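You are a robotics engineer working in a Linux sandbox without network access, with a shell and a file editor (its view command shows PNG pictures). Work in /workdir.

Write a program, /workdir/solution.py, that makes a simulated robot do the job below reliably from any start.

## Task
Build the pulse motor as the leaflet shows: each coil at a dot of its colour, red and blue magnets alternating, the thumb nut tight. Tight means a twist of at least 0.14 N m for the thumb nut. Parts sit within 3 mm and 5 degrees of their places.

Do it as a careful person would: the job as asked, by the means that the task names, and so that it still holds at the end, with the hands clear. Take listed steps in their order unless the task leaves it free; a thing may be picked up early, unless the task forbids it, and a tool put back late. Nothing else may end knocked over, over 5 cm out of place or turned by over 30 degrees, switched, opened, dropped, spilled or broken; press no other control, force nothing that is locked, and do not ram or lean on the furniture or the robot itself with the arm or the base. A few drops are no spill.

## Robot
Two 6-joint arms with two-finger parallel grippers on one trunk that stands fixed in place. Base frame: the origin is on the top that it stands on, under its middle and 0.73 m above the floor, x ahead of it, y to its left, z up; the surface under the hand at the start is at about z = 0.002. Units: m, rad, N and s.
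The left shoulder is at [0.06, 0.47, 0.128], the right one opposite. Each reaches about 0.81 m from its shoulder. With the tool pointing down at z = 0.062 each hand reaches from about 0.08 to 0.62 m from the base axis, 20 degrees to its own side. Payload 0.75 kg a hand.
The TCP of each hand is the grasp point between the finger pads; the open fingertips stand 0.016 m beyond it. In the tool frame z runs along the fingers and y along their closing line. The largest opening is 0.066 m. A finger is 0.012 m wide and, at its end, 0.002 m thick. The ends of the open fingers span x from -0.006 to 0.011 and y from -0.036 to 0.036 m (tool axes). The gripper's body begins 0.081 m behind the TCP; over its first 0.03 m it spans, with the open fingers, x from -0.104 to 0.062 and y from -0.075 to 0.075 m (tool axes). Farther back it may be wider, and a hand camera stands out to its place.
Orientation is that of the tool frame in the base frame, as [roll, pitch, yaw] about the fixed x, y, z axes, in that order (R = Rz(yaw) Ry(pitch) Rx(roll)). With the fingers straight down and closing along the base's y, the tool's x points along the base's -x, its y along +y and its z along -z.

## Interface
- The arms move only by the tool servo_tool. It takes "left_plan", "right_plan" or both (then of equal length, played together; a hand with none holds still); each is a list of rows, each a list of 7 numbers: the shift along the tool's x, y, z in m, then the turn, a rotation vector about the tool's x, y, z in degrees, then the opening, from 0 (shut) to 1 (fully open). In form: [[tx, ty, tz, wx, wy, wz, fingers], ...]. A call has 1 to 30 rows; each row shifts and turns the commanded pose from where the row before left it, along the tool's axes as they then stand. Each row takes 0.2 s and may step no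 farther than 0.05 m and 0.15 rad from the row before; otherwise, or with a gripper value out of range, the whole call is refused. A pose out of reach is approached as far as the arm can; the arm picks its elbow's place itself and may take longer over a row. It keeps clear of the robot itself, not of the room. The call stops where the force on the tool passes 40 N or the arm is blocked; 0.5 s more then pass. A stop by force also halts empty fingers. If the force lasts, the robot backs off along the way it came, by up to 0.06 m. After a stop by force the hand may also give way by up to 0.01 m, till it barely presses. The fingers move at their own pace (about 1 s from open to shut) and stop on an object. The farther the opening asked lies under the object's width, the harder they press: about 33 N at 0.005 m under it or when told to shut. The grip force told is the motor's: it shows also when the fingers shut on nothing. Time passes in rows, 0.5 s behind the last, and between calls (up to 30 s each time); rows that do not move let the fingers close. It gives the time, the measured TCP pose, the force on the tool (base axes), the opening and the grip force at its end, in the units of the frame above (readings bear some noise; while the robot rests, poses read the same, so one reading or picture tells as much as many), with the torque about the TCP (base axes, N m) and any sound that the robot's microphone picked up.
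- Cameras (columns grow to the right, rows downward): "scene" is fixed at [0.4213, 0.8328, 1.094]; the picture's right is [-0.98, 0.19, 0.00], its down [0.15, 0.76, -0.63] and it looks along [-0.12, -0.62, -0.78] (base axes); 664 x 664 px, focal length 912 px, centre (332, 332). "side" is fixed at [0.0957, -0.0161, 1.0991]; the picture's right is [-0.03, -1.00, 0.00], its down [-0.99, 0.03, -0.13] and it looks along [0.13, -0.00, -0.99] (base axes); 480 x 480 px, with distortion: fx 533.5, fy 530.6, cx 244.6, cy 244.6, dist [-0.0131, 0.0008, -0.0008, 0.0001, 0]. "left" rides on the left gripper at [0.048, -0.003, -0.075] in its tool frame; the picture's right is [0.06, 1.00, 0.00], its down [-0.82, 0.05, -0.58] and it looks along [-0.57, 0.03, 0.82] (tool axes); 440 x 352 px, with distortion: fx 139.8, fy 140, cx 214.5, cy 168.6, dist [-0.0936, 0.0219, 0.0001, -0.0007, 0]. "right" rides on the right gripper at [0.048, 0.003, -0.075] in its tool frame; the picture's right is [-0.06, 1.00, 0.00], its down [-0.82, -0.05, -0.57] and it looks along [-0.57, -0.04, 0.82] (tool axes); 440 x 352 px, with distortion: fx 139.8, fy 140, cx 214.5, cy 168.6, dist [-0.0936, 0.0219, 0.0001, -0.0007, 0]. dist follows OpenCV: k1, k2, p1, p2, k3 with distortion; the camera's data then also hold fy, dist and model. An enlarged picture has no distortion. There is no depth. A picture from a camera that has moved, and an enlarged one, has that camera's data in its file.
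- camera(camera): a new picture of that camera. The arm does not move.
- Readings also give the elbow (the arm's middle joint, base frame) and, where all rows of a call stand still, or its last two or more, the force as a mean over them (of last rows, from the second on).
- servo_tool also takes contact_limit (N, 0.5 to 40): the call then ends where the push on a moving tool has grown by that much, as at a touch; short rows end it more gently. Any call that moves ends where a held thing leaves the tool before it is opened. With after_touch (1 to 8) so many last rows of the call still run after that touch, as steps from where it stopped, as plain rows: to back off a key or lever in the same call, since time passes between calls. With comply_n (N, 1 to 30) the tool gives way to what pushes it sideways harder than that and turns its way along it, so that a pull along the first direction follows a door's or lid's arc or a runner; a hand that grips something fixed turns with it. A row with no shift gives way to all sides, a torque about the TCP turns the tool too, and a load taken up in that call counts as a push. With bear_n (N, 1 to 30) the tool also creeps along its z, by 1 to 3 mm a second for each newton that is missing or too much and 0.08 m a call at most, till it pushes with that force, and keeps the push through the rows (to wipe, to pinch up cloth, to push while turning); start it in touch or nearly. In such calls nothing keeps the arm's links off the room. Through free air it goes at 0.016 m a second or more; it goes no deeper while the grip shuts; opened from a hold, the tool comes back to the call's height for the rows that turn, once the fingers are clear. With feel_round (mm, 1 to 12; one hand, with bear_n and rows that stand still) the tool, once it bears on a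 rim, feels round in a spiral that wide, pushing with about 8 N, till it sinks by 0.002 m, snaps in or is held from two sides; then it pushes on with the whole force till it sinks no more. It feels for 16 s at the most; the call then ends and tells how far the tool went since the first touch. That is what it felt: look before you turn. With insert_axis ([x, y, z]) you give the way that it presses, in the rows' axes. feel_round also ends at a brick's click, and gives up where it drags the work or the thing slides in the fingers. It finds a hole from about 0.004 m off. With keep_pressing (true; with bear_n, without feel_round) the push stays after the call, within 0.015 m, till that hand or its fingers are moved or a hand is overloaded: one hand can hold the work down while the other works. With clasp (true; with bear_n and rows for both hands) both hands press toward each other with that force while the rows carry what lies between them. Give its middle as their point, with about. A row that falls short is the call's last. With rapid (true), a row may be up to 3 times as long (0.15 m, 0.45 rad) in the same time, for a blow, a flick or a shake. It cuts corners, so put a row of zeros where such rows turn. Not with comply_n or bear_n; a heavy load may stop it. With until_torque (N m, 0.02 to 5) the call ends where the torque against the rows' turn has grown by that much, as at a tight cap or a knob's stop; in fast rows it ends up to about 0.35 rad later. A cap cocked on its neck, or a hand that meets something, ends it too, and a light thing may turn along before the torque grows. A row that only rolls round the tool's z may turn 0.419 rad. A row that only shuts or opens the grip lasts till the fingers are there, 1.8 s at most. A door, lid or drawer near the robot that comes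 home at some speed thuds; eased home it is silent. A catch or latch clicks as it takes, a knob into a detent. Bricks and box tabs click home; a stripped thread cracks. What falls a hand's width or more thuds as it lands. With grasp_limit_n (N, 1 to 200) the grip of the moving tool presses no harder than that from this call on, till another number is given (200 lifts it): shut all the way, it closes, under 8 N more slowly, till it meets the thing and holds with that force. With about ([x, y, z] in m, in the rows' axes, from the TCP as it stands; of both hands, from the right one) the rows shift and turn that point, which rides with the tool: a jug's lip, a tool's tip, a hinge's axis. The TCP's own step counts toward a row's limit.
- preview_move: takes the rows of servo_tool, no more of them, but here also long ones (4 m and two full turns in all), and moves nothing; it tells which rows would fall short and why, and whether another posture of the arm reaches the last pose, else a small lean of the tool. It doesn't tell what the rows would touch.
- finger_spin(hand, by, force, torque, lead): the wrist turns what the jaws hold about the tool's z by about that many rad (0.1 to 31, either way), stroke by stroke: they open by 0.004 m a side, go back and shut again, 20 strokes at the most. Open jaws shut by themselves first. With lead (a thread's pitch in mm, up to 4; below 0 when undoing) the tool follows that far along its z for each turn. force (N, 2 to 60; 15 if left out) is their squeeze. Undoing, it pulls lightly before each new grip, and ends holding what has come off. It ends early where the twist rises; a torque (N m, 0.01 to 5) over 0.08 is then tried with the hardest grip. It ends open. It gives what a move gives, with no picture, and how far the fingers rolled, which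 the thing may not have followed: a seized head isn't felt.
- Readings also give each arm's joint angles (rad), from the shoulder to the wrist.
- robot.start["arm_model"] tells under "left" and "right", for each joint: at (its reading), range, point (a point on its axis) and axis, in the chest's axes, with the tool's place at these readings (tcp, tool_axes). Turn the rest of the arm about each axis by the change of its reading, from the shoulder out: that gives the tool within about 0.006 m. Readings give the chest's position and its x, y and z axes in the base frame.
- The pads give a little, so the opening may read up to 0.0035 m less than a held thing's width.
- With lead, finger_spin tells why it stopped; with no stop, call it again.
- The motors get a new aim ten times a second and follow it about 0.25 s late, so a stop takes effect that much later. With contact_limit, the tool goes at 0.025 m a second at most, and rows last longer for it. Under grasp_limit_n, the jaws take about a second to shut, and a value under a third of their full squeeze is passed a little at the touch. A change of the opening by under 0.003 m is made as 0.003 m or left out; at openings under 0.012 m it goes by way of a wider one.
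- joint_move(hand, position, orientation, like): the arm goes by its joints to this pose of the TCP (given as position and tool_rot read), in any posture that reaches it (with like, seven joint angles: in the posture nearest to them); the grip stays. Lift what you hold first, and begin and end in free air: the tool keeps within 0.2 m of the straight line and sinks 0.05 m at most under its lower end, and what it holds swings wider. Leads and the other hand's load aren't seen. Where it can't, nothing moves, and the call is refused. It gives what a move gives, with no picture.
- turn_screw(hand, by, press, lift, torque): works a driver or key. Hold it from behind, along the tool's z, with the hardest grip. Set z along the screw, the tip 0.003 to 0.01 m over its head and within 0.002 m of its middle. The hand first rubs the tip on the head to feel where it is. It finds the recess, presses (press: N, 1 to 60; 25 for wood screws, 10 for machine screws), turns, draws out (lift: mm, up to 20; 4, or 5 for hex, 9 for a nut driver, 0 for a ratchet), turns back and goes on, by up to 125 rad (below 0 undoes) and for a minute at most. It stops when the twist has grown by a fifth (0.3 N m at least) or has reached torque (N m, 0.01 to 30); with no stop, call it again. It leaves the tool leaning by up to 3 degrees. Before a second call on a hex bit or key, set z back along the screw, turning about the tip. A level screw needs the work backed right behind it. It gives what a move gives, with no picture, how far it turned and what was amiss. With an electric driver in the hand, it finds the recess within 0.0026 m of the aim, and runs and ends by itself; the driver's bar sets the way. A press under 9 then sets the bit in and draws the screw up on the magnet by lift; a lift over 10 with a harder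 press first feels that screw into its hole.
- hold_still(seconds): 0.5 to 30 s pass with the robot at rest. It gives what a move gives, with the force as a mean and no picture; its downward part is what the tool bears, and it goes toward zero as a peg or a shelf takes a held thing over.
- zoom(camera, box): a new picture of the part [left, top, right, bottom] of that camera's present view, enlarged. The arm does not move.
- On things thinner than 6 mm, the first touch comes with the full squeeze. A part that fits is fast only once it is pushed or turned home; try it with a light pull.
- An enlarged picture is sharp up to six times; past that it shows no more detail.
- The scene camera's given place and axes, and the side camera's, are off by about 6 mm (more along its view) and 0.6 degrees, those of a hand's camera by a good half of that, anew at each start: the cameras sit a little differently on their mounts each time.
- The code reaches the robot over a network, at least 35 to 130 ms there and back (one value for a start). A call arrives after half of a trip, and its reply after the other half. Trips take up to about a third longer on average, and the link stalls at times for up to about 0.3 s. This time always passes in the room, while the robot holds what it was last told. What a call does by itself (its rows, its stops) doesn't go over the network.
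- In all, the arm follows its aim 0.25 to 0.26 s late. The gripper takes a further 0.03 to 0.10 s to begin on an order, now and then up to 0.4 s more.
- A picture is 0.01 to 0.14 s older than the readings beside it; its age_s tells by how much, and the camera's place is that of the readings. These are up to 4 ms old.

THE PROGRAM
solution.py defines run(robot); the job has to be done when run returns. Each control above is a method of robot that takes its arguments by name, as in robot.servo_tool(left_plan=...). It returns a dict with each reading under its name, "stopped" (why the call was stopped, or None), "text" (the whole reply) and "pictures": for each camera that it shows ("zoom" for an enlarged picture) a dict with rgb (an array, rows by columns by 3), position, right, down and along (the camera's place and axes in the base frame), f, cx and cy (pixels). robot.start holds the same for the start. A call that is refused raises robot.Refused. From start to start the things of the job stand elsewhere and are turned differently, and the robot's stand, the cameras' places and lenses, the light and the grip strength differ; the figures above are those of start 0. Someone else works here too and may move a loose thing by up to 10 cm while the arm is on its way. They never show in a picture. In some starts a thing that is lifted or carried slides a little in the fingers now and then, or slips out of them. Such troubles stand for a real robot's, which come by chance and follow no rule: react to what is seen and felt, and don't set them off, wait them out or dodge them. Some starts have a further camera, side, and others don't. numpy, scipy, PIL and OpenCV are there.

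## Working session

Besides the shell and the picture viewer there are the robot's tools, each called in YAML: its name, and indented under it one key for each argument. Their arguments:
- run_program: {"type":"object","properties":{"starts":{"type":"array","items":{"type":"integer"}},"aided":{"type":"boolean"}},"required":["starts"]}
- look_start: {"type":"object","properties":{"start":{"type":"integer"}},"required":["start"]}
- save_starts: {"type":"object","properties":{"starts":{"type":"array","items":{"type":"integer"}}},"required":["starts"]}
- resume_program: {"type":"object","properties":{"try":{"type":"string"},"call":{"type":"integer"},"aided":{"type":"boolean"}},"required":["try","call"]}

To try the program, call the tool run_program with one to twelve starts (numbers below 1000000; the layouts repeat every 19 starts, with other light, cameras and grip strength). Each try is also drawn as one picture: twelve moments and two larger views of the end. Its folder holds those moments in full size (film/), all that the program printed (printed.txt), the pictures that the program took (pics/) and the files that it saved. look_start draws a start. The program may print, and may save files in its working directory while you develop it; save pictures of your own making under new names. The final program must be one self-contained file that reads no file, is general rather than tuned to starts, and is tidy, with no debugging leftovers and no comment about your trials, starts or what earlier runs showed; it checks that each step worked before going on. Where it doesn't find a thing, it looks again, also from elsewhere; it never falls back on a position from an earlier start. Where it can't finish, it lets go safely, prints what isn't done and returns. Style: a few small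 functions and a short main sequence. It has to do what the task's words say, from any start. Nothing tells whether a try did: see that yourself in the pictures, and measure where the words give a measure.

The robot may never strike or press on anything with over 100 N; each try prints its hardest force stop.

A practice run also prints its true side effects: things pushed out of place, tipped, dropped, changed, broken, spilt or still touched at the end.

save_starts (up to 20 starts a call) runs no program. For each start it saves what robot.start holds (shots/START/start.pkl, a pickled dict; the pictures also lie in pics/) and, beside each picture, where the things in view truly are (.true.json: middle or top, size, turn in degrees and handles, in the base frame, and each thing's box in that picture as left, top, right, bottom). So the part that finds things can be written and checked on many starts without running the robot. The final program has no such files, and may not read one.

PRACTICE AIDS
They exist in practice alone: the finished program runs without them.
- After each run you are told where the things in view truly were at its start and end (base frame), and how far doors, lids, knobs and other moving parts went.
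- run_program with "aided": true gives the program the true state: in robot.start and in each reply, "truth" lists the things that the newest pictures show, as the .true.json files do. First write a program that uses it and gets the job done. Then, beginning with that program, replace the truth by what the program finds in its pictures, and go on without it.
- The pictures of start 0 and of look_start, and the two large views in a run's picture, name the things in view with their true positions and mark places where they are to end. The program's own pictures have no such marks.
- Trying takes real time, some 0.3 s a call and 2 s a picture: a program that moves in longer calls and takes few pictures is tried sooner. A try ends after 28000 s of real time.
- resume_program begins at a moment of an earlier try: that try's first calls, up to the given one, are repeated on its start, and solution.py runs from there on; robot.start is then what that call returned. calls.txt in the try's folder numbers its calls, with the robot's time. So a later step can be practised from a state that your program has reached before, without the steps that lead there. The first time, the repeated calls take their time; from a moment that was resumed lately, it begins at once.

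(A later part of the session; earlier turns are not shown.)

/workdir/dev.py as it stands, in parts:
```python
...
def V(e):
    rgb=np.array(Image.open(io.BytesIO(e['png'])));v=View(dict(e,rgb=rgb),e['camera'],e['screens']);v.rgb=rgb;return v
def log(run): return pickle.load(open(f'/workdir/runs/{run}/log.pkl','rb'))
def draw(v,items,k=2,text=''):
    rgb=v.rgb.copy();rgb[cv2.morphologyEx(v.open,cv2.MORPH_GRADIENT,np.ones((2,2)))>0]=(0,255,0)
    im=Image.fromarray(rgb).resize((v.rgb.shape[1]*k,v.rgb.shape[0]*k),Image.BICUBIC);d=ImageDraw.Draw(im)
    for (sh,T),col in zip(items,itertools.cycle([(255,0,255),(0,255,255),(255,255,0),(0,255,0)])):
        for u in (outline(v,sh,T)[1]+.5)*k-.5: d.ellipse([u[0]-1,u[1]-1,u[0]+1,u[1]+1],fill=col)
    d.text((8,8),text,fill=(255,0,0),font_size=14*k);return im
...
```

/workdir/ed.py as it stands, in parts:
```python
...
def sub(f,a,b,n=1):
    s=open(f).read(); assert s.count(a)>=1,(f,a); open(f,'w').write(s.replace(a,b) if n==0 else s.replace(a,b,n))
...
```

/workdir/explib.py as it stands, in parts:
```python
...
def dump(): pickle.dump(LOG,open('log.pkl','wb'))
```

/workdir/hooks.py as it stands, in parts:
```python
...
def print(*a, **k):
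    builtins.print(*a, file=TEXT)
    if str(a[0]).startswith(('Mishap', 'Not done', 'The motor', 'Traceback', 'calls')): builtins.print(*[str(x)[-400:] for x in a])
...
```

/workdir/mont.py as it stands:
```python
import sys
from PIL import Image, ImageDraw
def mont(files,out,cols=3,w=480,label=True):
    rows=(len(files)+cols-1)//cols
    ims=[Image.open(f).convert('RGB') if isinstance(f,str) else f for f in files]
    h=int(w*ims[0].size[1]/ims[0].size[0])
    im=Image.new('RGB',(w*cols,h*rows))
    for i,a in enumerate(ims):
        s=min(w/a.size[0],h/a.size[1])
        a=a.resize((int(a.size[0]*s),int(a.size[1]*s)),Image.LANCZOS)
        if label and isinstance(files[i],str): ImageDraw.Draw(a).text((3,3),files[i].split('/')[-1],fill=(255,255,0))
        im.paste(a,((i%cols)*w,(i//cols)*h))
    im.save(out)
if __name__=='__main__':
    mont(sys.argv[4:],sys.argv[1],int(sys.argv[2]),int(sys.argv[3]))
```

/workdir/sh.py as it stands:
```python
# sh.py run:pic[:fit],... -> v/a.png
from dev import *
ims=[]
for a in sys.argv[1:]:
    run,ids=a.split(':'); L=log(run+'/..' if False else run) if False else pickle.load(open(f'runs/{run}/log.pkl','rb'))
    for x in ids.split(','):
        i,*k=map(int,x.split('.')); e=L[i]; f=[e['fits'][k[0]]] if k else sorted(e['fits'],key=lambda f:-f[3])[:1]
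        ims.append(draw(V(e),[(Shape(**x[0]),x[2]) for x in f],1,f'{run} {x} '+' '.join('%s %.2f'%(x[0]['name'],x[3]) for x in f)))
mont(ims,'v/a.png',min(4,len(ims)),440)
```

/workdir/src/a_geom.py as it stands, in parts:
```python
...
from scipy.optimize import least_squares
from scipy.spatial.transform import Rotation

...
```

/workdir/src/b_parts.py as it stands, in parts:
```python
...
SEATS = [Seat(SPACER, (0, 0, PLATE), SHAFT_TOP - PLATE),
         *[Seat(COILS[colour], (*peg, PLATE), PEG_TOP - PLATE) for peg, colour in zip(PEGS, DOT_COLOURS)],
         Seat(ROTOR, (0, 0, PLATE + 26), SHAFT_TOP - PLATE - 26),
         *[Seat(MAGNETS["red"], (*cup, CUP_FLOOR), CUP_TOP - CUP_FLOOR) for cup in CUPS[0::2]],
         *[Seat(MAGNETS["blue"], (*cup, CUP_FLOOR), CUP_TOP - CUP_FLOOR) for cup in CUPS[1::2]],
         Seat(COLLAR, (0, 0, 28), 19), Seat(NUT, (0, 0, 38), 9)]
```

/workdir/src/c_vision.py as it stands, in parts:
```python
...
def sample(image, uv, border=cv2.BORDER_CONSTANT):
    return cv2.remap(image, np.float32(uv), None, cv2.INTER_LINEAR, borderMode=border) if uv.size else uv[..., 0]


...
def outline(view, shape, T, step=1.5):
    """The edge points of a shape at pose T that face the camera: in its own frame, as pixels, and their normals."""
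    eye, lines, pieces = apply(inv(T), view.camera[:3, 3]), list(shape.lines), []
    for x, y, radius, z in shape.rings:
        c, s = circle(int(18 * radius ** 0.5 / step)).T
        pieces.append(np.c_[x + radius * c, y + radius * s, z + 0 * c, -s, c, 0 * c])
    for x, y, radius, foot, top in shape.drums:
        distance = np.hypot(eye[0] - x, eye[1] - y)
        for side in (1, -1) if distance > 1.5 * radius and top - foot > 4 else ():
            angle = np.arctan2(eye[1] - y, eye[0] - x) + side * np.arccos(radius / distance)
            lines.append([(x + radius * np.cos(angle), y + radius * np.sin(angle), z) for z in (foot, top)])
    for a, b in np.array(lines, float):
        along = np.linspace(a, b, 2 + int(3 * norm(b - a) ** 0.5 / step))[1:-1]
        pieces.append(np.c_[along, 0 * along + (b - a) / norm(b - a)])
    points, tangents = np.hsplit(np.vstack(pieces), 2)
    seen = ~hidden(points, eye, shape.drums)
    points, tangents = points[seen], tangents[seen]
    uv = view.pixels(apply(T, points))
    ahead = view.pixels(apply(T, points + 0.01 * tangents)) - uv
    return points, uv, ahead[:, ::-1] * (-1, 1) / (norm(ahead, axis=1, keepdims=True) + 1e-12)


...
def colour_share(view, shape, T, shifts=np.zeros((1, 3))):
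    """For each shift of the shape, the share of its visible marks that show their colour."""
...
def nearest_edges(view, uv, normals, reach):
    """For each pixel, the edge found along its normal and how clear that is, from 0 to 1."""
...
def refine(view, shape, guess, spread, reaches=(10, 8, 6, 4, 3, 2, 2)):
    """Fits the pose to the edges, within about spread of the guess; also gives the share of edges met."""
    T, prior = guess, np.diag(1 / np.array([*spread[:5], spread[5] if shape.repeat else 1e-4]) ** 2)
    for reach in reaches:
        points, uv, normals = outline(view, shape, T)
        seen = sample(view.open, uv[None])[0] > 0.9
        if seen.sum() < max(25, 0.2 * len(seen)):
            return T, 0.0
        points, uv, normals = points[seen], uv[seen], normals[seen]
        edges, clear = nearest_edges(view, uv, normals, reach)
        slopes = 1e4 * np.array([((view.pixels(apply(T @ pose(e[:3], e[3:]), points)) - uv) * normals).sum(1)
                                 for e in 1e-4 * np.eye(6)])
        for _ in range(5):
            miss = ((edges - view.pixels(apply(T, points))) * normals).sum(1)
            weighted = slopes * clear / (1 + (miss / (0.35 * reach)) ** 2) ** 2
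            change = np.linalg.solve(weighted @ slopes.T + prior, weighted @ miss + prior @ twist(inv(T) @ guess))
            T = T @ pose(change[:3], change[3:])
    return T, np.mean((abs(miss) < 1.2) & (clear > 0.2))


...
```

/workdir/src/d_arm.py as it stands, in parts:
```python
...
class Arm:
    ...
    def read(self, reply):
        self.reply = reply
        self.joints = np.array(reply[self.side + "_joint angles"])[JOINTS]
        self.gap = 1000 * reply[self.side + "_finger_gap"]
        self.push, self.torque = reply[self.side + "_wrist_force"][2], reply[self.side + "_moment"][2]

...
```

View /workdir/v/a.png

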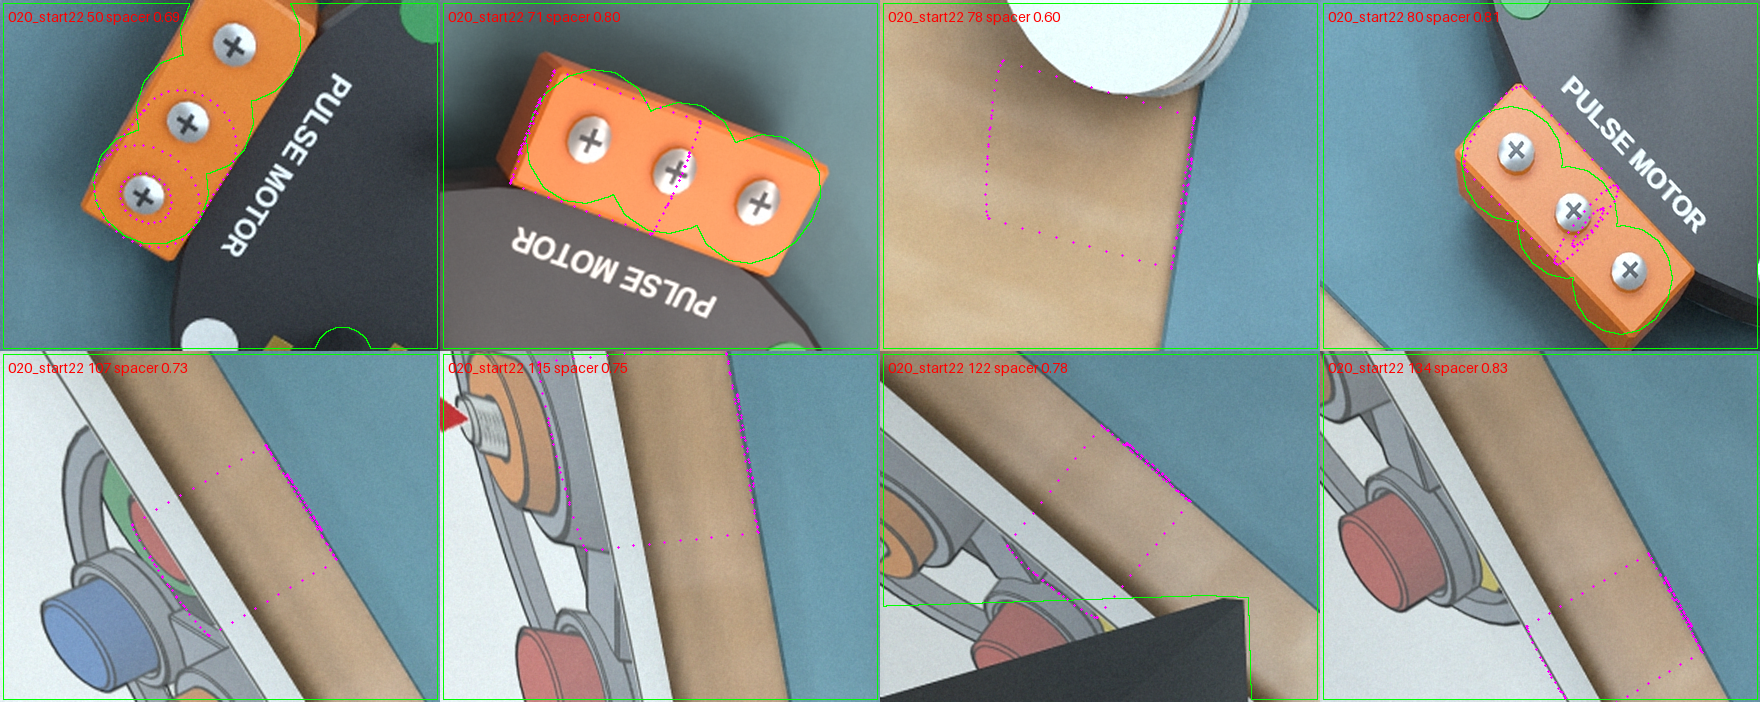

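```bash
cd /workdir && nproc && cat bench_fit.py | head -40; ls shots/22 shots/22/pics; python3 - <<'E'
import json,glob
for f in glob.glob('/workdir/shots/22/**/*.true.json',recursive=True):
    d=json.load(open(f)); print(f,type(d),str(d)[:400])
E
ls runs/020_start26/pics | grep -c true; ls runs/014_start9/pics | grep -c true; grep INJECT runs/020_start26/log.txt | cut -c1-250
```

```text
2
from dev import *
from multiprocessing import Pool
D=[d for d in pickle.load(open('ds.pkl','rb')) if d[4]>0.65 and d[2]['name']!='rotor']
LOGS={r:log(r) for r in {d[0] for d in D}}
SH={s.shape.name:s.shape for s in SEATS}
def one(k):
    d=D[k];rng=np.random.default_rng(k);v=V(LOGS[d[0]][d[1]]);sh=SH[d[2]['name']];mid=up(sh.height/2)
    g=pose(rng.uniform(-1,1,3)*[5,5,6])@d[3]@mid@pose(turn=np.r_[rng.normal(0,.08,2),0])@inv(mid)
    t=time.time();T=locate(v,sh,g);t=time.time()-t
    if T is None: return k,99,99,t
    E=inv(d[3]@mid)@T@mid
    return k,norm(E[:3,3]),np.degrees(tilt(E)),t
def locate(v,sh,g): return best_fit(v,sh,[up(z)@g for z in (0,-4,4)],9)[0]
if __name__=='__main__':
    R=np.array(Pool(2).map(one,range(0,len(D),2)))
    bad=(R[:,1]>0.8)|(R[:,2]>2)
    print('n',len(R),'bad',bad.sum(),'none',(R[:,1]==99).sum(),'t %.2f'%R[:,3].mean(),'median',np.median(R[:,1:3],0))
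    for r in R[bad][:14]: d=D[int(r[0])];print('  ',d[0],d[1],d[2]['name'],'q %.2f'%d[4],r[1:3])
shots/22:
pics
start.pkl

shots/22/pics:
000_left.json
000_left.png
000_left.true.json
000_right.json
000_right.png
000_right.true.json
000_scene.json
000_scene.png
000_scene.true.json
000_side.json
000_side.png
000_side.true.json
/workdir/shots/22/pics/000_side.true.json <class 'dict'> {'time_s': 0.0, 'things': [{'name': 'stator base', 'centre': [0.326, 0.006, 0.047], 'size': [0.158, 0.173, 0.089], 'yaw': -90.0, 'tilt': 0, 'foot_top_z': [0.002, 0.091], 'box': [207, 246, 278, 314]}, {'name': 'yellow stator coil', 'centre': [0.116, 0.044, 0.011], 'size': [0.034, 0.034, 0.022], 'yaw': 58.0, 'tilt': 0, 'foot_top_z': [0.0, 0.022], 'box': [307, 223, 322, 240]}, {'name': 'green stator 
/workdir/shots/22/pics/000_scene.true.json <class 'dict'> {'time_s': 0.0, 'things': [{'name': 'stator base', 'centre': [0.326, 0.006, 0.047], 'size': [0.158, 0.173, 0.089], 'yaw': -90.0, 'tilt': 0, 'foot_top_z': [0.002, 0.091], 'box': [286, 225, 393, 336]}, {'name': 'yellow stator coil', 'centre': [0.116, 0.044, 0.011], 'size': [0.034, 0.034, 0.022], 'yaw': 58.0, 'tilt': 0, 'foot_top_z': [0.0, 0.022], 'box': [262, 393, 288, 420]}, {'name': 'green stator 
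/workdir/shots/22/pics/000_right.true.json <class 'dict'> {'time_s': 0.0, 'things': [{'name': 'stator base', 'centre': [0.326, 0.006, 0.047], 'size': [0.158, 0.173, 0.089], 'yaw': -90.0, 'tilt': 0, 'foot_top_z': [0.002, 0.091], 'box': [242, 40, 325, 139]}, {'name': 'yellow stator coil', 'centre': [0.116, 0.044, 0.011], 'size': [0.034, 0.034, 0.022], 'yaw': 58.0, 'tilt': 0, 'foot_top_z': [0.0, 0.022]}, {'name': 'green stator coil', 'centre': [0.255, 0.217
/workdir/shots/22/pics/000_left.true.json <class 'dict'> {'time_s': 0.0, 'things': [{'name': 'stator base', 'centre': [0.326, 0.006, 0.047], 'size': [0.158, 0.173, 0.089], 'yaw': -90.0, 'tilt': 0, 'foot_top_z': [0.002, 0.091], 'box': [106, 32, 183, 128]}, {'name': 'yellow stator coil', 'centre': [0.116, 0.044, 0.011], 'size': [0.034, 0.034, 0.022], 'yaw': 58.0, 'tilt': 0, 'foot_top_z': [0.0, 0.022]}, {'name': 'green stator coil', 'centre': [0.255, 0.217
0
0
INJECT blue magnet at [300. -32. 155.] base [330. -15.] [([184.0, -252.0, 10.0], 90), ([481.0, -189.0, 14.0], 0)] [([184.0, -252.0, 10.0], 90), ([481.0, -189.0, 14.0], 0)]
INJECT collar at [384.  29. 150.] base [332. -16.] [([405.0, 37.0, 7.0], 180)] [([405.0, 37.0, 7.0], 180)]
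INJECT thumb nut at [332. -15. 137.] base [331. -15.] [([349.0, -3.0, 48.0], 14)] [([349.0, -3.0, 48.0], 14)]
```

```bash
cd /workdir && cat > ds2.py <<'E'
from dev import *
import re
out=[]
for run in sorted(glob.glob('runs/01[4-6]_*')+glob.glob('runs/020_*')):
    run=run[5:]; L=log(run); txt=open(f'runs/{run}/log.txt').read().split('\n')
    kind={}
    for a,b in zip(txt,txt[1:]):
        m=re.match(r'   \[pic (\d+) ',a)
        if m: kind[int(m[1])]=(b.split() or [''])[0]
    for i,e in enumerate(L):
        if not e['fits']: continue
        f=max(e['fits'],key=lambda f:f[3])
        if f[0]['name'] in('base','leaflet','rotor') or f[3]<0.45: continue
        out.append(dict(run=run,i=i,e={k:v for k,v in e.items() if k!='fits'},name=f[0]['name'],guess=f[1],T=f[2],q=f[3],kind=kind.get(i)))
pickle.dump(out,open('ds2.pkl','wb'))
import collections;print(len(out),collections.Counter(d['kind'] for d in out))
E
python3 ds2.py; cat > q2.py <<'E'
from dev import *
SH={s.shape.name:s.shape for s in SEATS}
def scores(d):
    v=V(d['e']);sh=SH[d['name']];T=d['T']
    points,uv,n=outline(v,sh,T,1.0); seen=sample(v.open,uv[None])[0]>0.9
    edges,clear=nearest_edges(v,uv,n,2); miss=((edges-uv)*n).sum(1)
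    mm=v.f/norm(T[:3,3]-v.camera[:3,3])
    w=1/np.exp(-(norm(uv[:,None]-uv,axis=2)/(2*mm))**2).sum(1)
    hit=(abs(miss)<1.2)
    den=max((w*seen).sum(),0.5*w.sum())
    return [((hit&(clear>.2))*w*seen).sum()/den,(hit*clear*w*seen).sum()/den,(w*seen).sum()/w.sum(),colour_share(v,sh,T)[0]]
if __name__=='__main__':
    from multiprocessing import Pool
    D=pickle.load(open('ds2.pkl','rb'));S=np.array(Pool(2).map(scores,D,50));np.save('q2.npy',S)
    for k in ('found','ends','seen','load','placed','grip','[pic','Mishap:'):
        m=np.array([d['kind']==k for d in D]); q=np.array([d['q'] for d in D])
        print(k,m.sum(),*[np.percentile(x[m],[0,1,5,20,50]) for x in (q,S[:,0],S[:,1],S[:,2])])
E
time python3 q2.py
```

```text
3381 Counter({'load': 920, '[pic': 631, 'found': 556, 'seen': 527, 'placed': 426, 'ends': 126, 'nut': 98, 'grip': 43, 'Mishap:': 26, 'magnet': 16, 'blue': 1, '<55': 1, '<89': 1, '<98': 1, '<251': 1, '<548': 1, '<557': 1, '<566': 1, '<574': 1, '<583': 1, '<601': 1, '<612': 1})
found 556 [0.45 0.46 0.51 0.78 0.87] [0.16 0.25 0.36 0.79 0.88] [0.11 0.2  0.28 0.61 0.75] [0.15 0.26 0.73 1.   1.  ]
ends 126 [0.45 0.45 0.51 0.61 0.84] [0.19 0.28 0.34 0.54 0.85] [0.17 0.23 0.3  0.43 0.71] [0.24 0.26 0.34 0.91 1.  ]
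seen 527 [0.58 0.67 0.77 0.84 0.9 ] [0.41 0.66 0.78 0.85 0.91] [0.39 0.5  0.58 0.67 0.79] [0.34 0.87 1.   1.   1.  ]
load 920 [0.57 0.69 0.78 0.86 0.93] [0.58 0.67 0.79 0.87 0.93] [0.44 0.56 0.63 0.7  0.79] [0.59 0.66 0.72 0.74 0.8 ]
placed 426 [0.61 0.64 0.71 0.78 0.86] [0.56 0.59 0.65 0.74 0.87] [0.42 0.44 0.48 0.58 0.74] [1. 1. 1. 1. 1.]
grip 43 [0.67 0.67 0.68 0.71 0.75] [0.63 0.63 0.66 0.7  0.77] [0.49 0.5  0.52 0.56 0.63] [1. 1. 1. 1. 1.]
[pic 631 [0.45 0.45 0.46 0.48 0.56] [0.14 0.19 0.25 0.33 0.42] [0.12 0.15 0.21 0.26 0.34] [0.17 0.26 0.39 0.89 1.  ]
Mishap: 26 [0.46 0.46 0.46 0.49 0.52] [0.21 0.22 0.22 0.29 0.35] [0.18 0.18 0.19 0.21 0.28] [0.8  0.85 1.   1.   1.  ]
real	0m27.041s
user	0m51.764s
sys	0m0.909s
```

```bash
cd /workdir && cat > x.py <<'E'
from q2 import *
D=pickle.load(open('ds2.pkl','rb'));S=np.load('q2.npy')
I=[i for i,d in enumerate(D) if d['kind'] in('found','[pic','seen','Mishap:') and S[i,3]>0.3 and 0.48<S[i,0]<0.72]
I.sort(key=lambda i:S[i,0]);print(len(I))
ims=[draw(V(D[i]['e']),[(SH[D[i]['name']],D[i]['T'])],1,'') for i in I]
for im,i in zip(ims,I): ImageDraw.Draw(im).text((5,5),'%s\nq%.2f n%.2f c%.2f'%(D[i]['name'],D[i]['q'],S[i,0],S[i,1]),fill=(255,0,0),font_size=34,stroke_width=1,stroke_fill=(255,255,255))
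mont(ims[::max(1,round(len(ims)/63))][-70:],'v/a.png',10,196)
E
python3 x.py
```

```text
124
```

View /workdir/v/a.png

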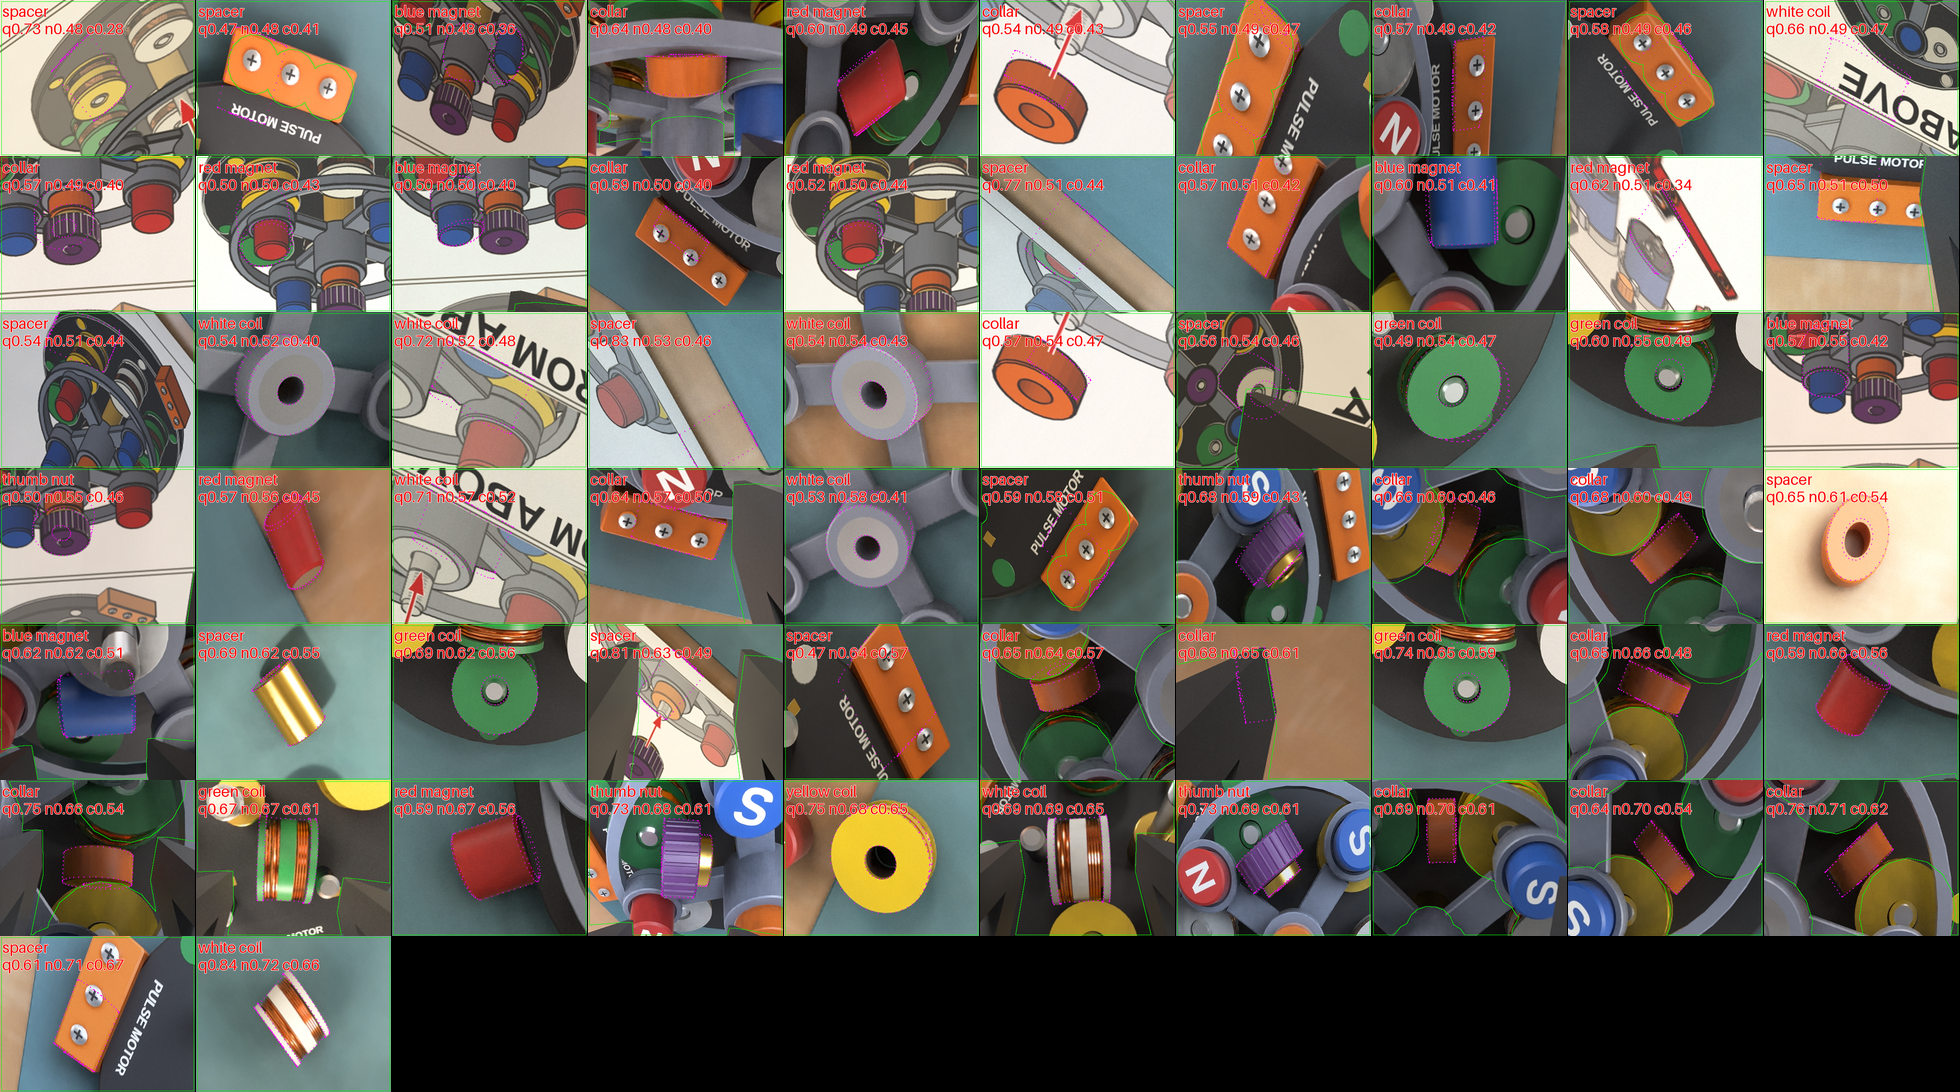

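```bash
cd /workdir && for s in 21 25; do echo == $s; awk '/INJECT collar/{p=1} p' runs/020_start$s/log.txt | grep -v "q 0\.[0-4]" | cut -c1-170 | head -52; done
```

```text
== 21
INJECT collar at [338. -72. 113.] base [343. -75.] [([300.0, -49.0, 51.0], 37)] [([300.0, -49.0, 51.0], 37)]
Mishap: injected drop of the collar.
   at call 416
STATE t417 417 652.8
   [pic 145 rotor q 0.75 c 1.00]
  host [-0.6   0.33 -0.76  0.05  0.59 -0.1 ] [342.62 -75.13  45.06]
   [pic 147 collar q 0.88 c 0.93]
   [pic 148 collar q 0.61 c 0.40]
   [pic 149 collar q 0.57 c 0.50]
  found collar [298.79 -48.86  50.52] tilt 38 low 40.0 room 7.8
   [pic 150 collar q 0.91 c 0.99]
   [pic 150 collar q 0.90 c 0.98]
  ends foot 0.91 top 0.90 colour 32.0 of 32.0
  ends [299.72 -49.08  49.87] [ 0.55 -0.28  0.79]
  found collar [346.29 -18.5   10.73] tilt 85 low -0.6 room -6.2
  ends foot 0.00 top 0.00 colour 0.0 of 0.0
  ends [346.29 -18.5   10.73] [-0.14 -0.99 -0.08]
collar cost 36.7 right lean 90 [  0.5    0.87   0.   207.62  -4.11  12.  ] call 433
   [pic 152 collar q 0.64 c 0.74]
  seen [ -1.45   0.12   0.25   3.23 -11.58  -0.27] [296.34 -47.11  47.21]
  at [ 0.66 -0.52  0.88]
Mishap: the collar is not in the hand.
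   at call 440
STATE t441 441 700.8
   [pic 153 rotor q 0.79 c 1.00]
  host [ 0.91 -0.5  -0.92 -0.12 -0.68 -4.3 ] [343.64 -75.15  44.13]
   [pic 155 collar q 0.76 c 0.55]
   [pic 158 collar q 0.56 c 1.00]
  found collar [308.68 -52.5   31.91] tilt 17 low 24.2 room -5.7
   [pic 159 collar q 0.78 c 1.00]
   [pic 159 collar q 0.77 c 1.00]
  ends foot 0.78 top 0.77 colour 0.0 of 0.0
  ends [306.63 -49.17  39.18] [-0.3   0.01  0.96]
collar cost 10.1 right lean 11 None call 454
Mishap: the collar is not where it was.
   at call 456
STATE t457 457 728.7
   [pic 161 rotor q 0.81 c 1.00]
  host [-0.09  1.02 -0.32  0.08  0.04  0.09] [343.15 -74.25  43.82]
   [pic 163 collar q 0.90 c 0.64]
   [pic 164 collar q 0.50 c 1.00]
  found collar [304.43 -47.41  44.04] tilt 0 low 39.3 room 4.0
   [pic 165 collar q 0.97 c 1.00]
   [pic 165 collar q 0.97 c 1.00]
  ends foot 0.97 top 0.97 colour 32.0 of 32.0
  ends [304.53 -48.82  43.86] [ 0. -0.  1.]
collar cost 6.6 right lean 0 [  0.   0.   1. 180.   0.   1.] call 468
   [pic 166 collar q 0.89 c 0.62]
  seen [-0.08  0.5   0.26  0.01 -0.01 -0.  ] [305.04 -48.82  39.37]
Mishap: the fingers do not get down beside the collar.
   at call 481
STATE t482 482 762.6
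== 25
INJECT collar at [295. -21. 158.] base [290. -54.] [([272.0, -20.0, 29.0], 90)] [([272.0, -20.0, 29.0], 90)]
Mishap: injected drop of the collar.
   at call 550
STATE t551 551 859.5
   [pic 187 rotor q 0.80 c 1.00]
  host [-0.09  0.56  0.97 -0.13 -0.04  0.07] [290.59 -53.09  44.67]
   [pic 189 collar q 0.76 c 0.57]
  found collar [274.97 -21.04  41.94] tilt 89 low 30.9 room 6.4
   [pic 190 collar q 0.83 c 0.66]
   [pic 190 collar q 0.85 c 0.46]
  ends foot 0.83 top 0.85 colour 0.0 of 0.0
  ends [274.65 -19.54  29.81] [-0.82 -0.57  0.  ]
collar cost 40.1 left lean 140 [ -0.5   -0.87   0.   182.38   4.11  12.  ] call 563
Mishap: the collar is not where it was.
   at call 567
STATE t568 568 899.5
   [pic 192 rotor q 0.81 c 1.00]
  host [ 0.   -0.49 -0.53 -0.21  0.06  2.01] [290.42 -53.54  44.15]
   [pic 196 collar q 0.66 c 0.57]
  found collar [275.72 -20.74  30.04] tilt 88 low 18.9 room 5.9
   [pic 198 collar q 0.59 c 0.40]
   [pic 198 collar q 0.71 c 0.18]
  ends foot 0.59 top 0.71 colour 0.0 of 24.0
  ends [275.17 -20.25  29.25] [-0.82 -0.57  0.01]
collar cost 40.1 left lean 128 [ -0.5   -0.87   0.   182.38   4.11  12.  ] call 583
   [pic 199 collar q 0.75 c 0.57]
  seen [-0.78  0.03 -0.36  0.42  1.48  0.  ] [279.38 -17.36  30.01]
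   FORCE 587 [0.5, 8.0, 24.5] [-2.2, 0.1, -1.1]
Mishap: the fingers do not get down beside the collar.
   at call 592
STATE t593 593 949.3
   [pic 200 rotor q 0.81 c 1.00]
  host [ 0.84  0.56  0.54 -0.15 -0.11  4.43] [291.4  -53.29  44.69]
   [pic 202 collar q 0.57 c 1.00]
   [pic 203 collar q 0.56 c 0.67]
   [pic 204 collar q 0.52 c 1.00]
   [pic 205 collar q 0.64 c 0.55]
  found collar [276.28 -19.78  28.98] tilt 91 low 17.9 room 5.7
   [pic 206 collar q 0.61 c 0.50]
   [pic 206 collar q 0.60 c 0.27]
  ends foot 0.61 top 0.60 colour 0.0 of 18.0
  ends [274.62 -19.78  29.83] [-0.82 -0.57 -0.06]
collar cost 38.2 left lean 140 [ -0.5   -0.87   0.   182.38   4.11  12.  ] call 607
Mishap: the collar is not where it was.
   at call 611
STATE t612 612 991.4
   [pic 208 rotor q 0.83 c 1.00]
  host [-0.39 -0.12  0.13  0.35 -0.18 -0.11] [290.99 -53.3   44.82]
   [pic 210 collar q 0.65 c 0.57]
  found collar [276.19 -20.44  28.48] tilt 97 low 17.0 room 6.0
   [pic 211 collar q 0.54 c 0.40]
   [pic 211 collar q 0.51 c 0.17]
```

```bash
cd /workdir && ls runs/020_start21/pics | grep scene | tr '\n' ' '; sed -n 466,490p runs/020_start21/calls.txt | tr '\n' ';'; cat > x.py <<'E'
from dev import *
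L=log('020_start21')
ims=[draw(V(L[i]),[],1,str(i)) for i in (165,166,167)]
f=sorted(glob.glob('runs/020_start21/pics/48*_scene.png'))[0]
ims.append(Image.open(f).crop((300,170,440,310)).resize((440,440),Image.BICUBIC))
mont(ims,'v/a.png',4,440)
E
python3 x.py
```

```text
000_scene.json 000_scene.png 173_scene.json 173_scene.png 175_scene.json 175_scene.png 456_scene.json 456_scene.png 458_scene.json 458_scene.png 483_scene.json 483_scene.png 499_scene.json 499_scene.png 524_scene.json 524_scene.png 559_scene.json 559_scene.png 575_scene.json 575_scene.png 607_scene.json 607_scene.png 623_scene.json 623_scene.png 466 742.2 s zoom;467 743.9 s servo_tool;468 744.0 s zoom;469 752.0 s servo_tool;470 752.1 s zoom;471 754.2 s servo_tool;472 755.1 s servo_tool;473 756.0 s servo_tool;474 756.8 s servo_tool;475 757.6 s servo_tool;476 758.5 s servo_tool;477 759.3 s servo_tool;478 760.1 s servo_tool;479 760.9 s servo_tool;480 761.7 s servo_tool;481 762.6 s servo_tool;482 762.7 s camera;483 763.5 s servo_tool;484 764.3 s servo_tool;485 766.7 s servo_tool;486 768.2 s servo_tool;487 768.3 s zoom;488 771.5 s servo_tool;489 771.7 s zoom;490 775.2 s zoom;
```

View /workdir/v/a.png

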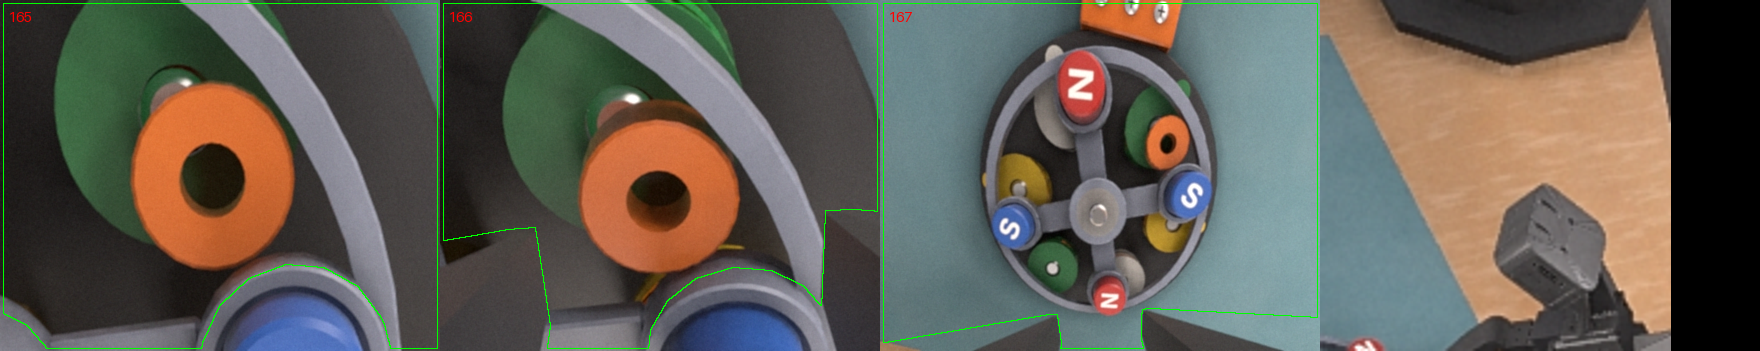

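```bash
cd /workdir && awk '/STATE t482/{p=1} p' runs/020_start21/log.txt | cut -c1-170 | head -50; python3 sh.py 020_start21:167,168,169,170,171,172,173,174
```

```text
STATE t482 482 762.6
   [pic 167 rotor q 0.79 c 1.00]
  host [ 0.06 -0.43  0.33 -0.28 -0.01  1.59] [343.38 -74.63  44.15]
   [pic 169 collar q 0.97 c 0.96]
   [pic 170 collar q 0.50 c 1.00]
   [pic 171 collar q 0.50 c 0.67]
  found collar [304.   -48.99  43.61] tilt 0 low 38.9 room 3.5
   [pic 172 collar q 0.99 c 1.00]
   [pic 172 collar q 0.97 c 0.97]
  ends foot 0.99 top 0.97 colour 32.0 of 32.0
  ends [303.97 -48.57  44.48] [0. 0. 1.]
collar cost 7.3 right lean 11 None call 494
   [pic 173 collar q 0.93 c 0.57]
  seen [ 0.21 -0.02  0.36  0.27  0.37  0.  ] [304.17 -48.59  40.1 ]
  at [ 0.37  0.6  -0.35]
   [pic 174 collar q 0.89 c 0.82]
  load [ 1.27 -2.5   0.42 -0.34 -0.33  0.07] 24.8
   [pic 175 rotor q 0.21 c 0.30]
   [pic 176 rotor q 0.28 c 0.33]
   [pic 177 rotor q 0.25 c 0.40]
   [pic 178 rotor q 0.25 c 0.52]
   [pic 179 rotor q 0.38 c 0.38]
   [pic 180 rotor q 0.32 c 0.44]
Mishap: the rotor is nowhere to be seen.
   at call 514
STATE t515 515 872.4
   [pic 181 rotor q 0.19 c 0.55]
   [pic 182 rotor q 0.28 c 0.29]
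   [pic 183 rotor q 0.23 c 0.40]
   [pic 184 rotor q 0.15 c 0.33]
   [pic 185 rotor q 0.38 c 0.38]
   [pic 186 rotor q 0.31 c 0.42]
Mishap: the rotor is nowhere to be seen.
   at call 529
STATE t530 530 967.9
   [pic 187 collar q 0.90 c 0.69]
  load [ 0.21  0.02  0.23 -0.25 -1.23 -0.01] 24.8
   sink [-0.47  1.99  1.78] [-2.4, -4.8, 0.7]
   sink [0.52 3.41 1.47] [0.8, 6.9, 9.7]
   sink [ 1.77 -0.03  1.76] [-0.7, 1.6, 0.5]
   sink [2.05 0.35 0.68] [0.0, 0.0, 12.7]
   [pic 188 collar q 0.93 c 0.76]
  placed [ 0.64 -1.12 -0.01  0.43  0.91  0.05] tilt 0.0
collar cost 2.5 right lean 11 None call 542
   [pic 189 collar q 0.94 c 0.83]
  seen [-1.04  0.4  -0.06  0.29  0.42  0.01] [241.66  89.62   1.63]
  at [0.1  0.45 0.73]
   [pic 190 collar q 0.94 c 0.77]
  load [-1.01 -2.45 -1.71  0.17 -0.66 -0.07] 24.8
   [pic 191 rotor q 0.20 c 0.31]
```

View /workdir/v/a.png

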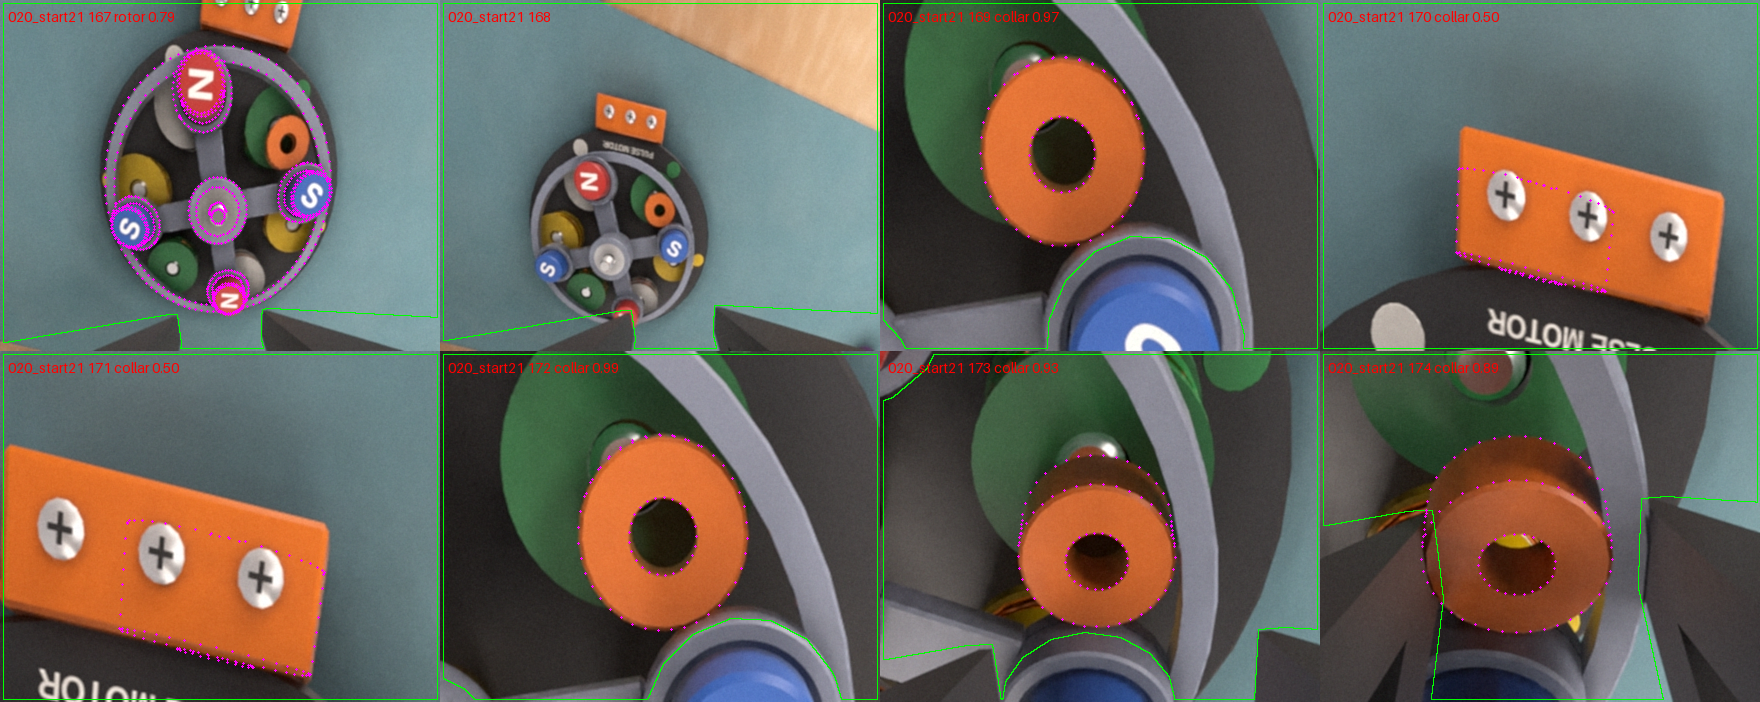

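```bash
cd /workdir && cp -r src keep/src020 && cat > x.py <<'E'
import glob,re,collections,numpy as np
G=collections.defaultdict(list)
for f in glob.glob('runs/01[4-6]_*/log.txt')+glob.glob('runs/020_*/log.txt'):
    t=open(f).read().split('\n')
    for a,b in zip(t,t[1:]):
        if b.startswith('  load'): G[re.match(r'   \[pic \d+ (.*) q',a)[1].split()[-1]].append(float(b.split()[-1]))
for k,v in G.items(): v=np.sort(v);print(k,len(v),v[:5],np.median(v),v[-14:])
E
python3 x.py; cat t_lie.py; time python3 bench_fit.py
```

```text
spacer 81 [16.3 16.3 16.5 16.5 16.5] 16.7 [16.8 16.8 16.8 16.8 16.8 16.8 16.8 16.8 16.8 16.8 16.8 16.8 16.8 17.8]
coil 447 [21.4 21.4 21.5 21.5 21.6] 33.0 [33.1 33.1 33.1 33.1 33.1 33.1 33.1 33.2 33.2 33.2 33.2 33.2 33.2 34. ]
rotor 65 [28.7 28.7 28.7 28.7 28.8] 28.9 [29.  29.  29.  29.  29.  29.  29.  29.  29.  29.  29.  29.1 29.1 30.2]
magnet 248 [18.1 18.1 18.2 18.2 18.2] 18.5 [18.7 18.7 18.7 18.7 18.7 18.7 18.7 18.7 18.7 18.7 18.7 18.9 23.  23. ]
collar 61 [20.1 20.3 20.3 20.3 20.3] 20.7 [20.9 20.9 20.9 20.9 20.9 20.9 20.9 20.9 21.  21.  24.8 24.8 24.8 25.6]
nut 83 [17.5 17.5 25.6 25.6 25.6] 25.9 [26.1 26.1 26.1 26.1 26.1 26.1 26.1 26.1 26.1 26.2 26.2 26.2 26.2 26.2]
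from dev import *
import sys
CASES=[('015_start5',(375,-27,50)),('015_start3',(197,-165,10)),('015_start1',(139,7,10)),('015_start2',(446,-21,12))]
sh=MAGNETS['red']; ims=[]
for run,true in CASES:
    L=log(run); n=0
    for i,e in enumerate(L):
        if i<108 or e['f']<600 or not e['fits'] or e['fits'][0][0]['name']!='red magnet' or (run!='015_start1' and i<126): continue
        v=V(e); uv=v.pixels([true])[0]
        if not(60<uv[0]<380 and 60<uv[1]<290) or n>3: continue
        n+=1; eye=v.camera[:3,3]
        m=v.has('red'); ys,xs=np.nonzero(m); 
        if len(xs)<100: continue
        ray=v.camera[:3,:3]@np.r_[(np.array([np.median(xs),np.median(ys)])-v.centre)/v.f,1]
        G=[]
        for z in ((1,18,44) if true[2]>30 else (1,)):
            for T in attitudes(sh,(0,0,z)):
                mid=Thing(sh,T).middle; p=eye+ray*(mid[2]-eye[2])/ray[2]; G.append(pose(p-mid)@T)
        t=time.time(); G=search(v,sh,G,5)[:12]
        T=best_fit(v,sh,G,4)[0]; 
        print(run,i,Thing(sh,T).middle-true,'tilt %.0f q %.2f t %.1f'%(np.degrees(tilt(T)),v.q,time.time()-t),T[:3,2])
        ims.append(draw(v,[(sh,T)],1,f'{run} {i} {v.q:.2f}'))
mont(ims,'v/a.png',4,440)
n 217 bad 6 none 0 t 0.30 median [0.01 0.02]
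   010_start14 101 red magnet q 0.88 [0.5  2.61]
   013_start1 65 spacer q 0.72 [1.16 2.67]
   013_start1 88 yellow coil q 0.96 [11.39  0.83]
   013_start2 126 blue magnet q 0.78 [1.05 3.01]
   013_start6 85 green coil q 0.91 [ 3.88 12.45]
   013_start6 105 red magnet q 0.96 [1.69 4.98]
real	0m35.795s
user	1m8.069s
sys	0m0.378s
```

```bash
cd /workdir && diff -r src keep/src020 && cat > x.py <<'E'
from ed import *
C,D,F,G='src/c_vision.py','src/d_arm.py','src/f_find.py','src/g_hands.py'
sub(C,'''    return T, np.mean((abs(miss) < 1.2) & (clear > 0.2))
''','''    crowding = (cdist(uv, uv) < 2 * view.f / norm(T[:3, 3] - view.camera[:3, 3])).sum(1)
    return T, np.average((abs(miss) < 1.2) & (clear > 0.2), weights=1 / crowding)
''')
sub(C,"2 + int(3 * norm(b - a) ** 0.5 / step))[1:-1]","2 + int(4 * norm(b - a) ** 0.5 / step))[1:-1]")
sub('src/a_geom.py','from scipy.spatial.transform','from scipy.spatial.distance import cdist\nfrom scipy.spatial.transform')
E
python3 x.py; time python3 bench_fit.py;  python3 t_lie.py
```

```text
n 217 bad 5 none 0 t 0.30 median [0.01 0.02]
   010_start14 65 white coil q 0.82 [0.93 6.4 ]
   013_start2 126 blue magnet q 0.78 [1.41 4.33]
   013_start3 111 red magnet q 0.76 [1.17 3.73]
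   013_start6 85 green coil q 0.91 [ 3.92 12.39]
   013_start6 105 red magnet q 0.96 [1.66 5.05]
015_start5 127 [-4.11 -2.01  1.06] tilt 90 q 0.91 t 0.5 [-0.98 -0.19 -0.01]
015_start5 130 [-4.43 -0.21  1.48] tilt 91 q 0.90 t 0.5 [-0.98 -0.19 -0.01]
015_start5 133 [-4.42 -2.69  1.48] tilt 91 q 0.93 t 0.5 [-0.98 -0.19 -0.02]
015_start5 135 [-4.48 -1.91  1.65] tilt 90 q 0.86 t 0.5 [-0.98 -0.19 -0.  ]
015_start3 127 [ 1.92  1.18 -0.45] tilt 90 q 0.95 t 0.4 [-0.12 -0.99 -0.01]
015_start3 129 [ 1.34  1.1  -0.61] tilt 90 q 0.93 t 0.4 [-0.12 -0.99 -0.01]
015_start3 131 [ 1.15 -0.44 -1.9 ] tilt 90 q 0.94 t 0.4 [-0.12 -0.99  0.  ]
015_start3 133 [ 1.05  1.19 -0.25] tilt 92 q 0.78 t 0.4 [-0.12 -0.99 -0.03]
015_start1 122 [-12.93 -11.14   6.  ] tilt 22 q 0.41 t 0.5 [-0.36 -0.1   0.93]
015_start1 151 [-3.13  2.82  0.39] tilt 90 q 0.90 t 0.4 [ 0.2  -0.98 -0.01]
015_start1 152 [-2.75  3.04 -0.68] tilt 90 q 0.90 t 0.4 [ 0.2  -0.98 -0.  ]
015_start1 153 [-3.07  2.73 -0.01] tilt 90 q 0.89 t 0.4 [ 0.2  -0.98 -0.  ]
real	0m35.643s
user	1m7.796s
sys	0m0.357s
```

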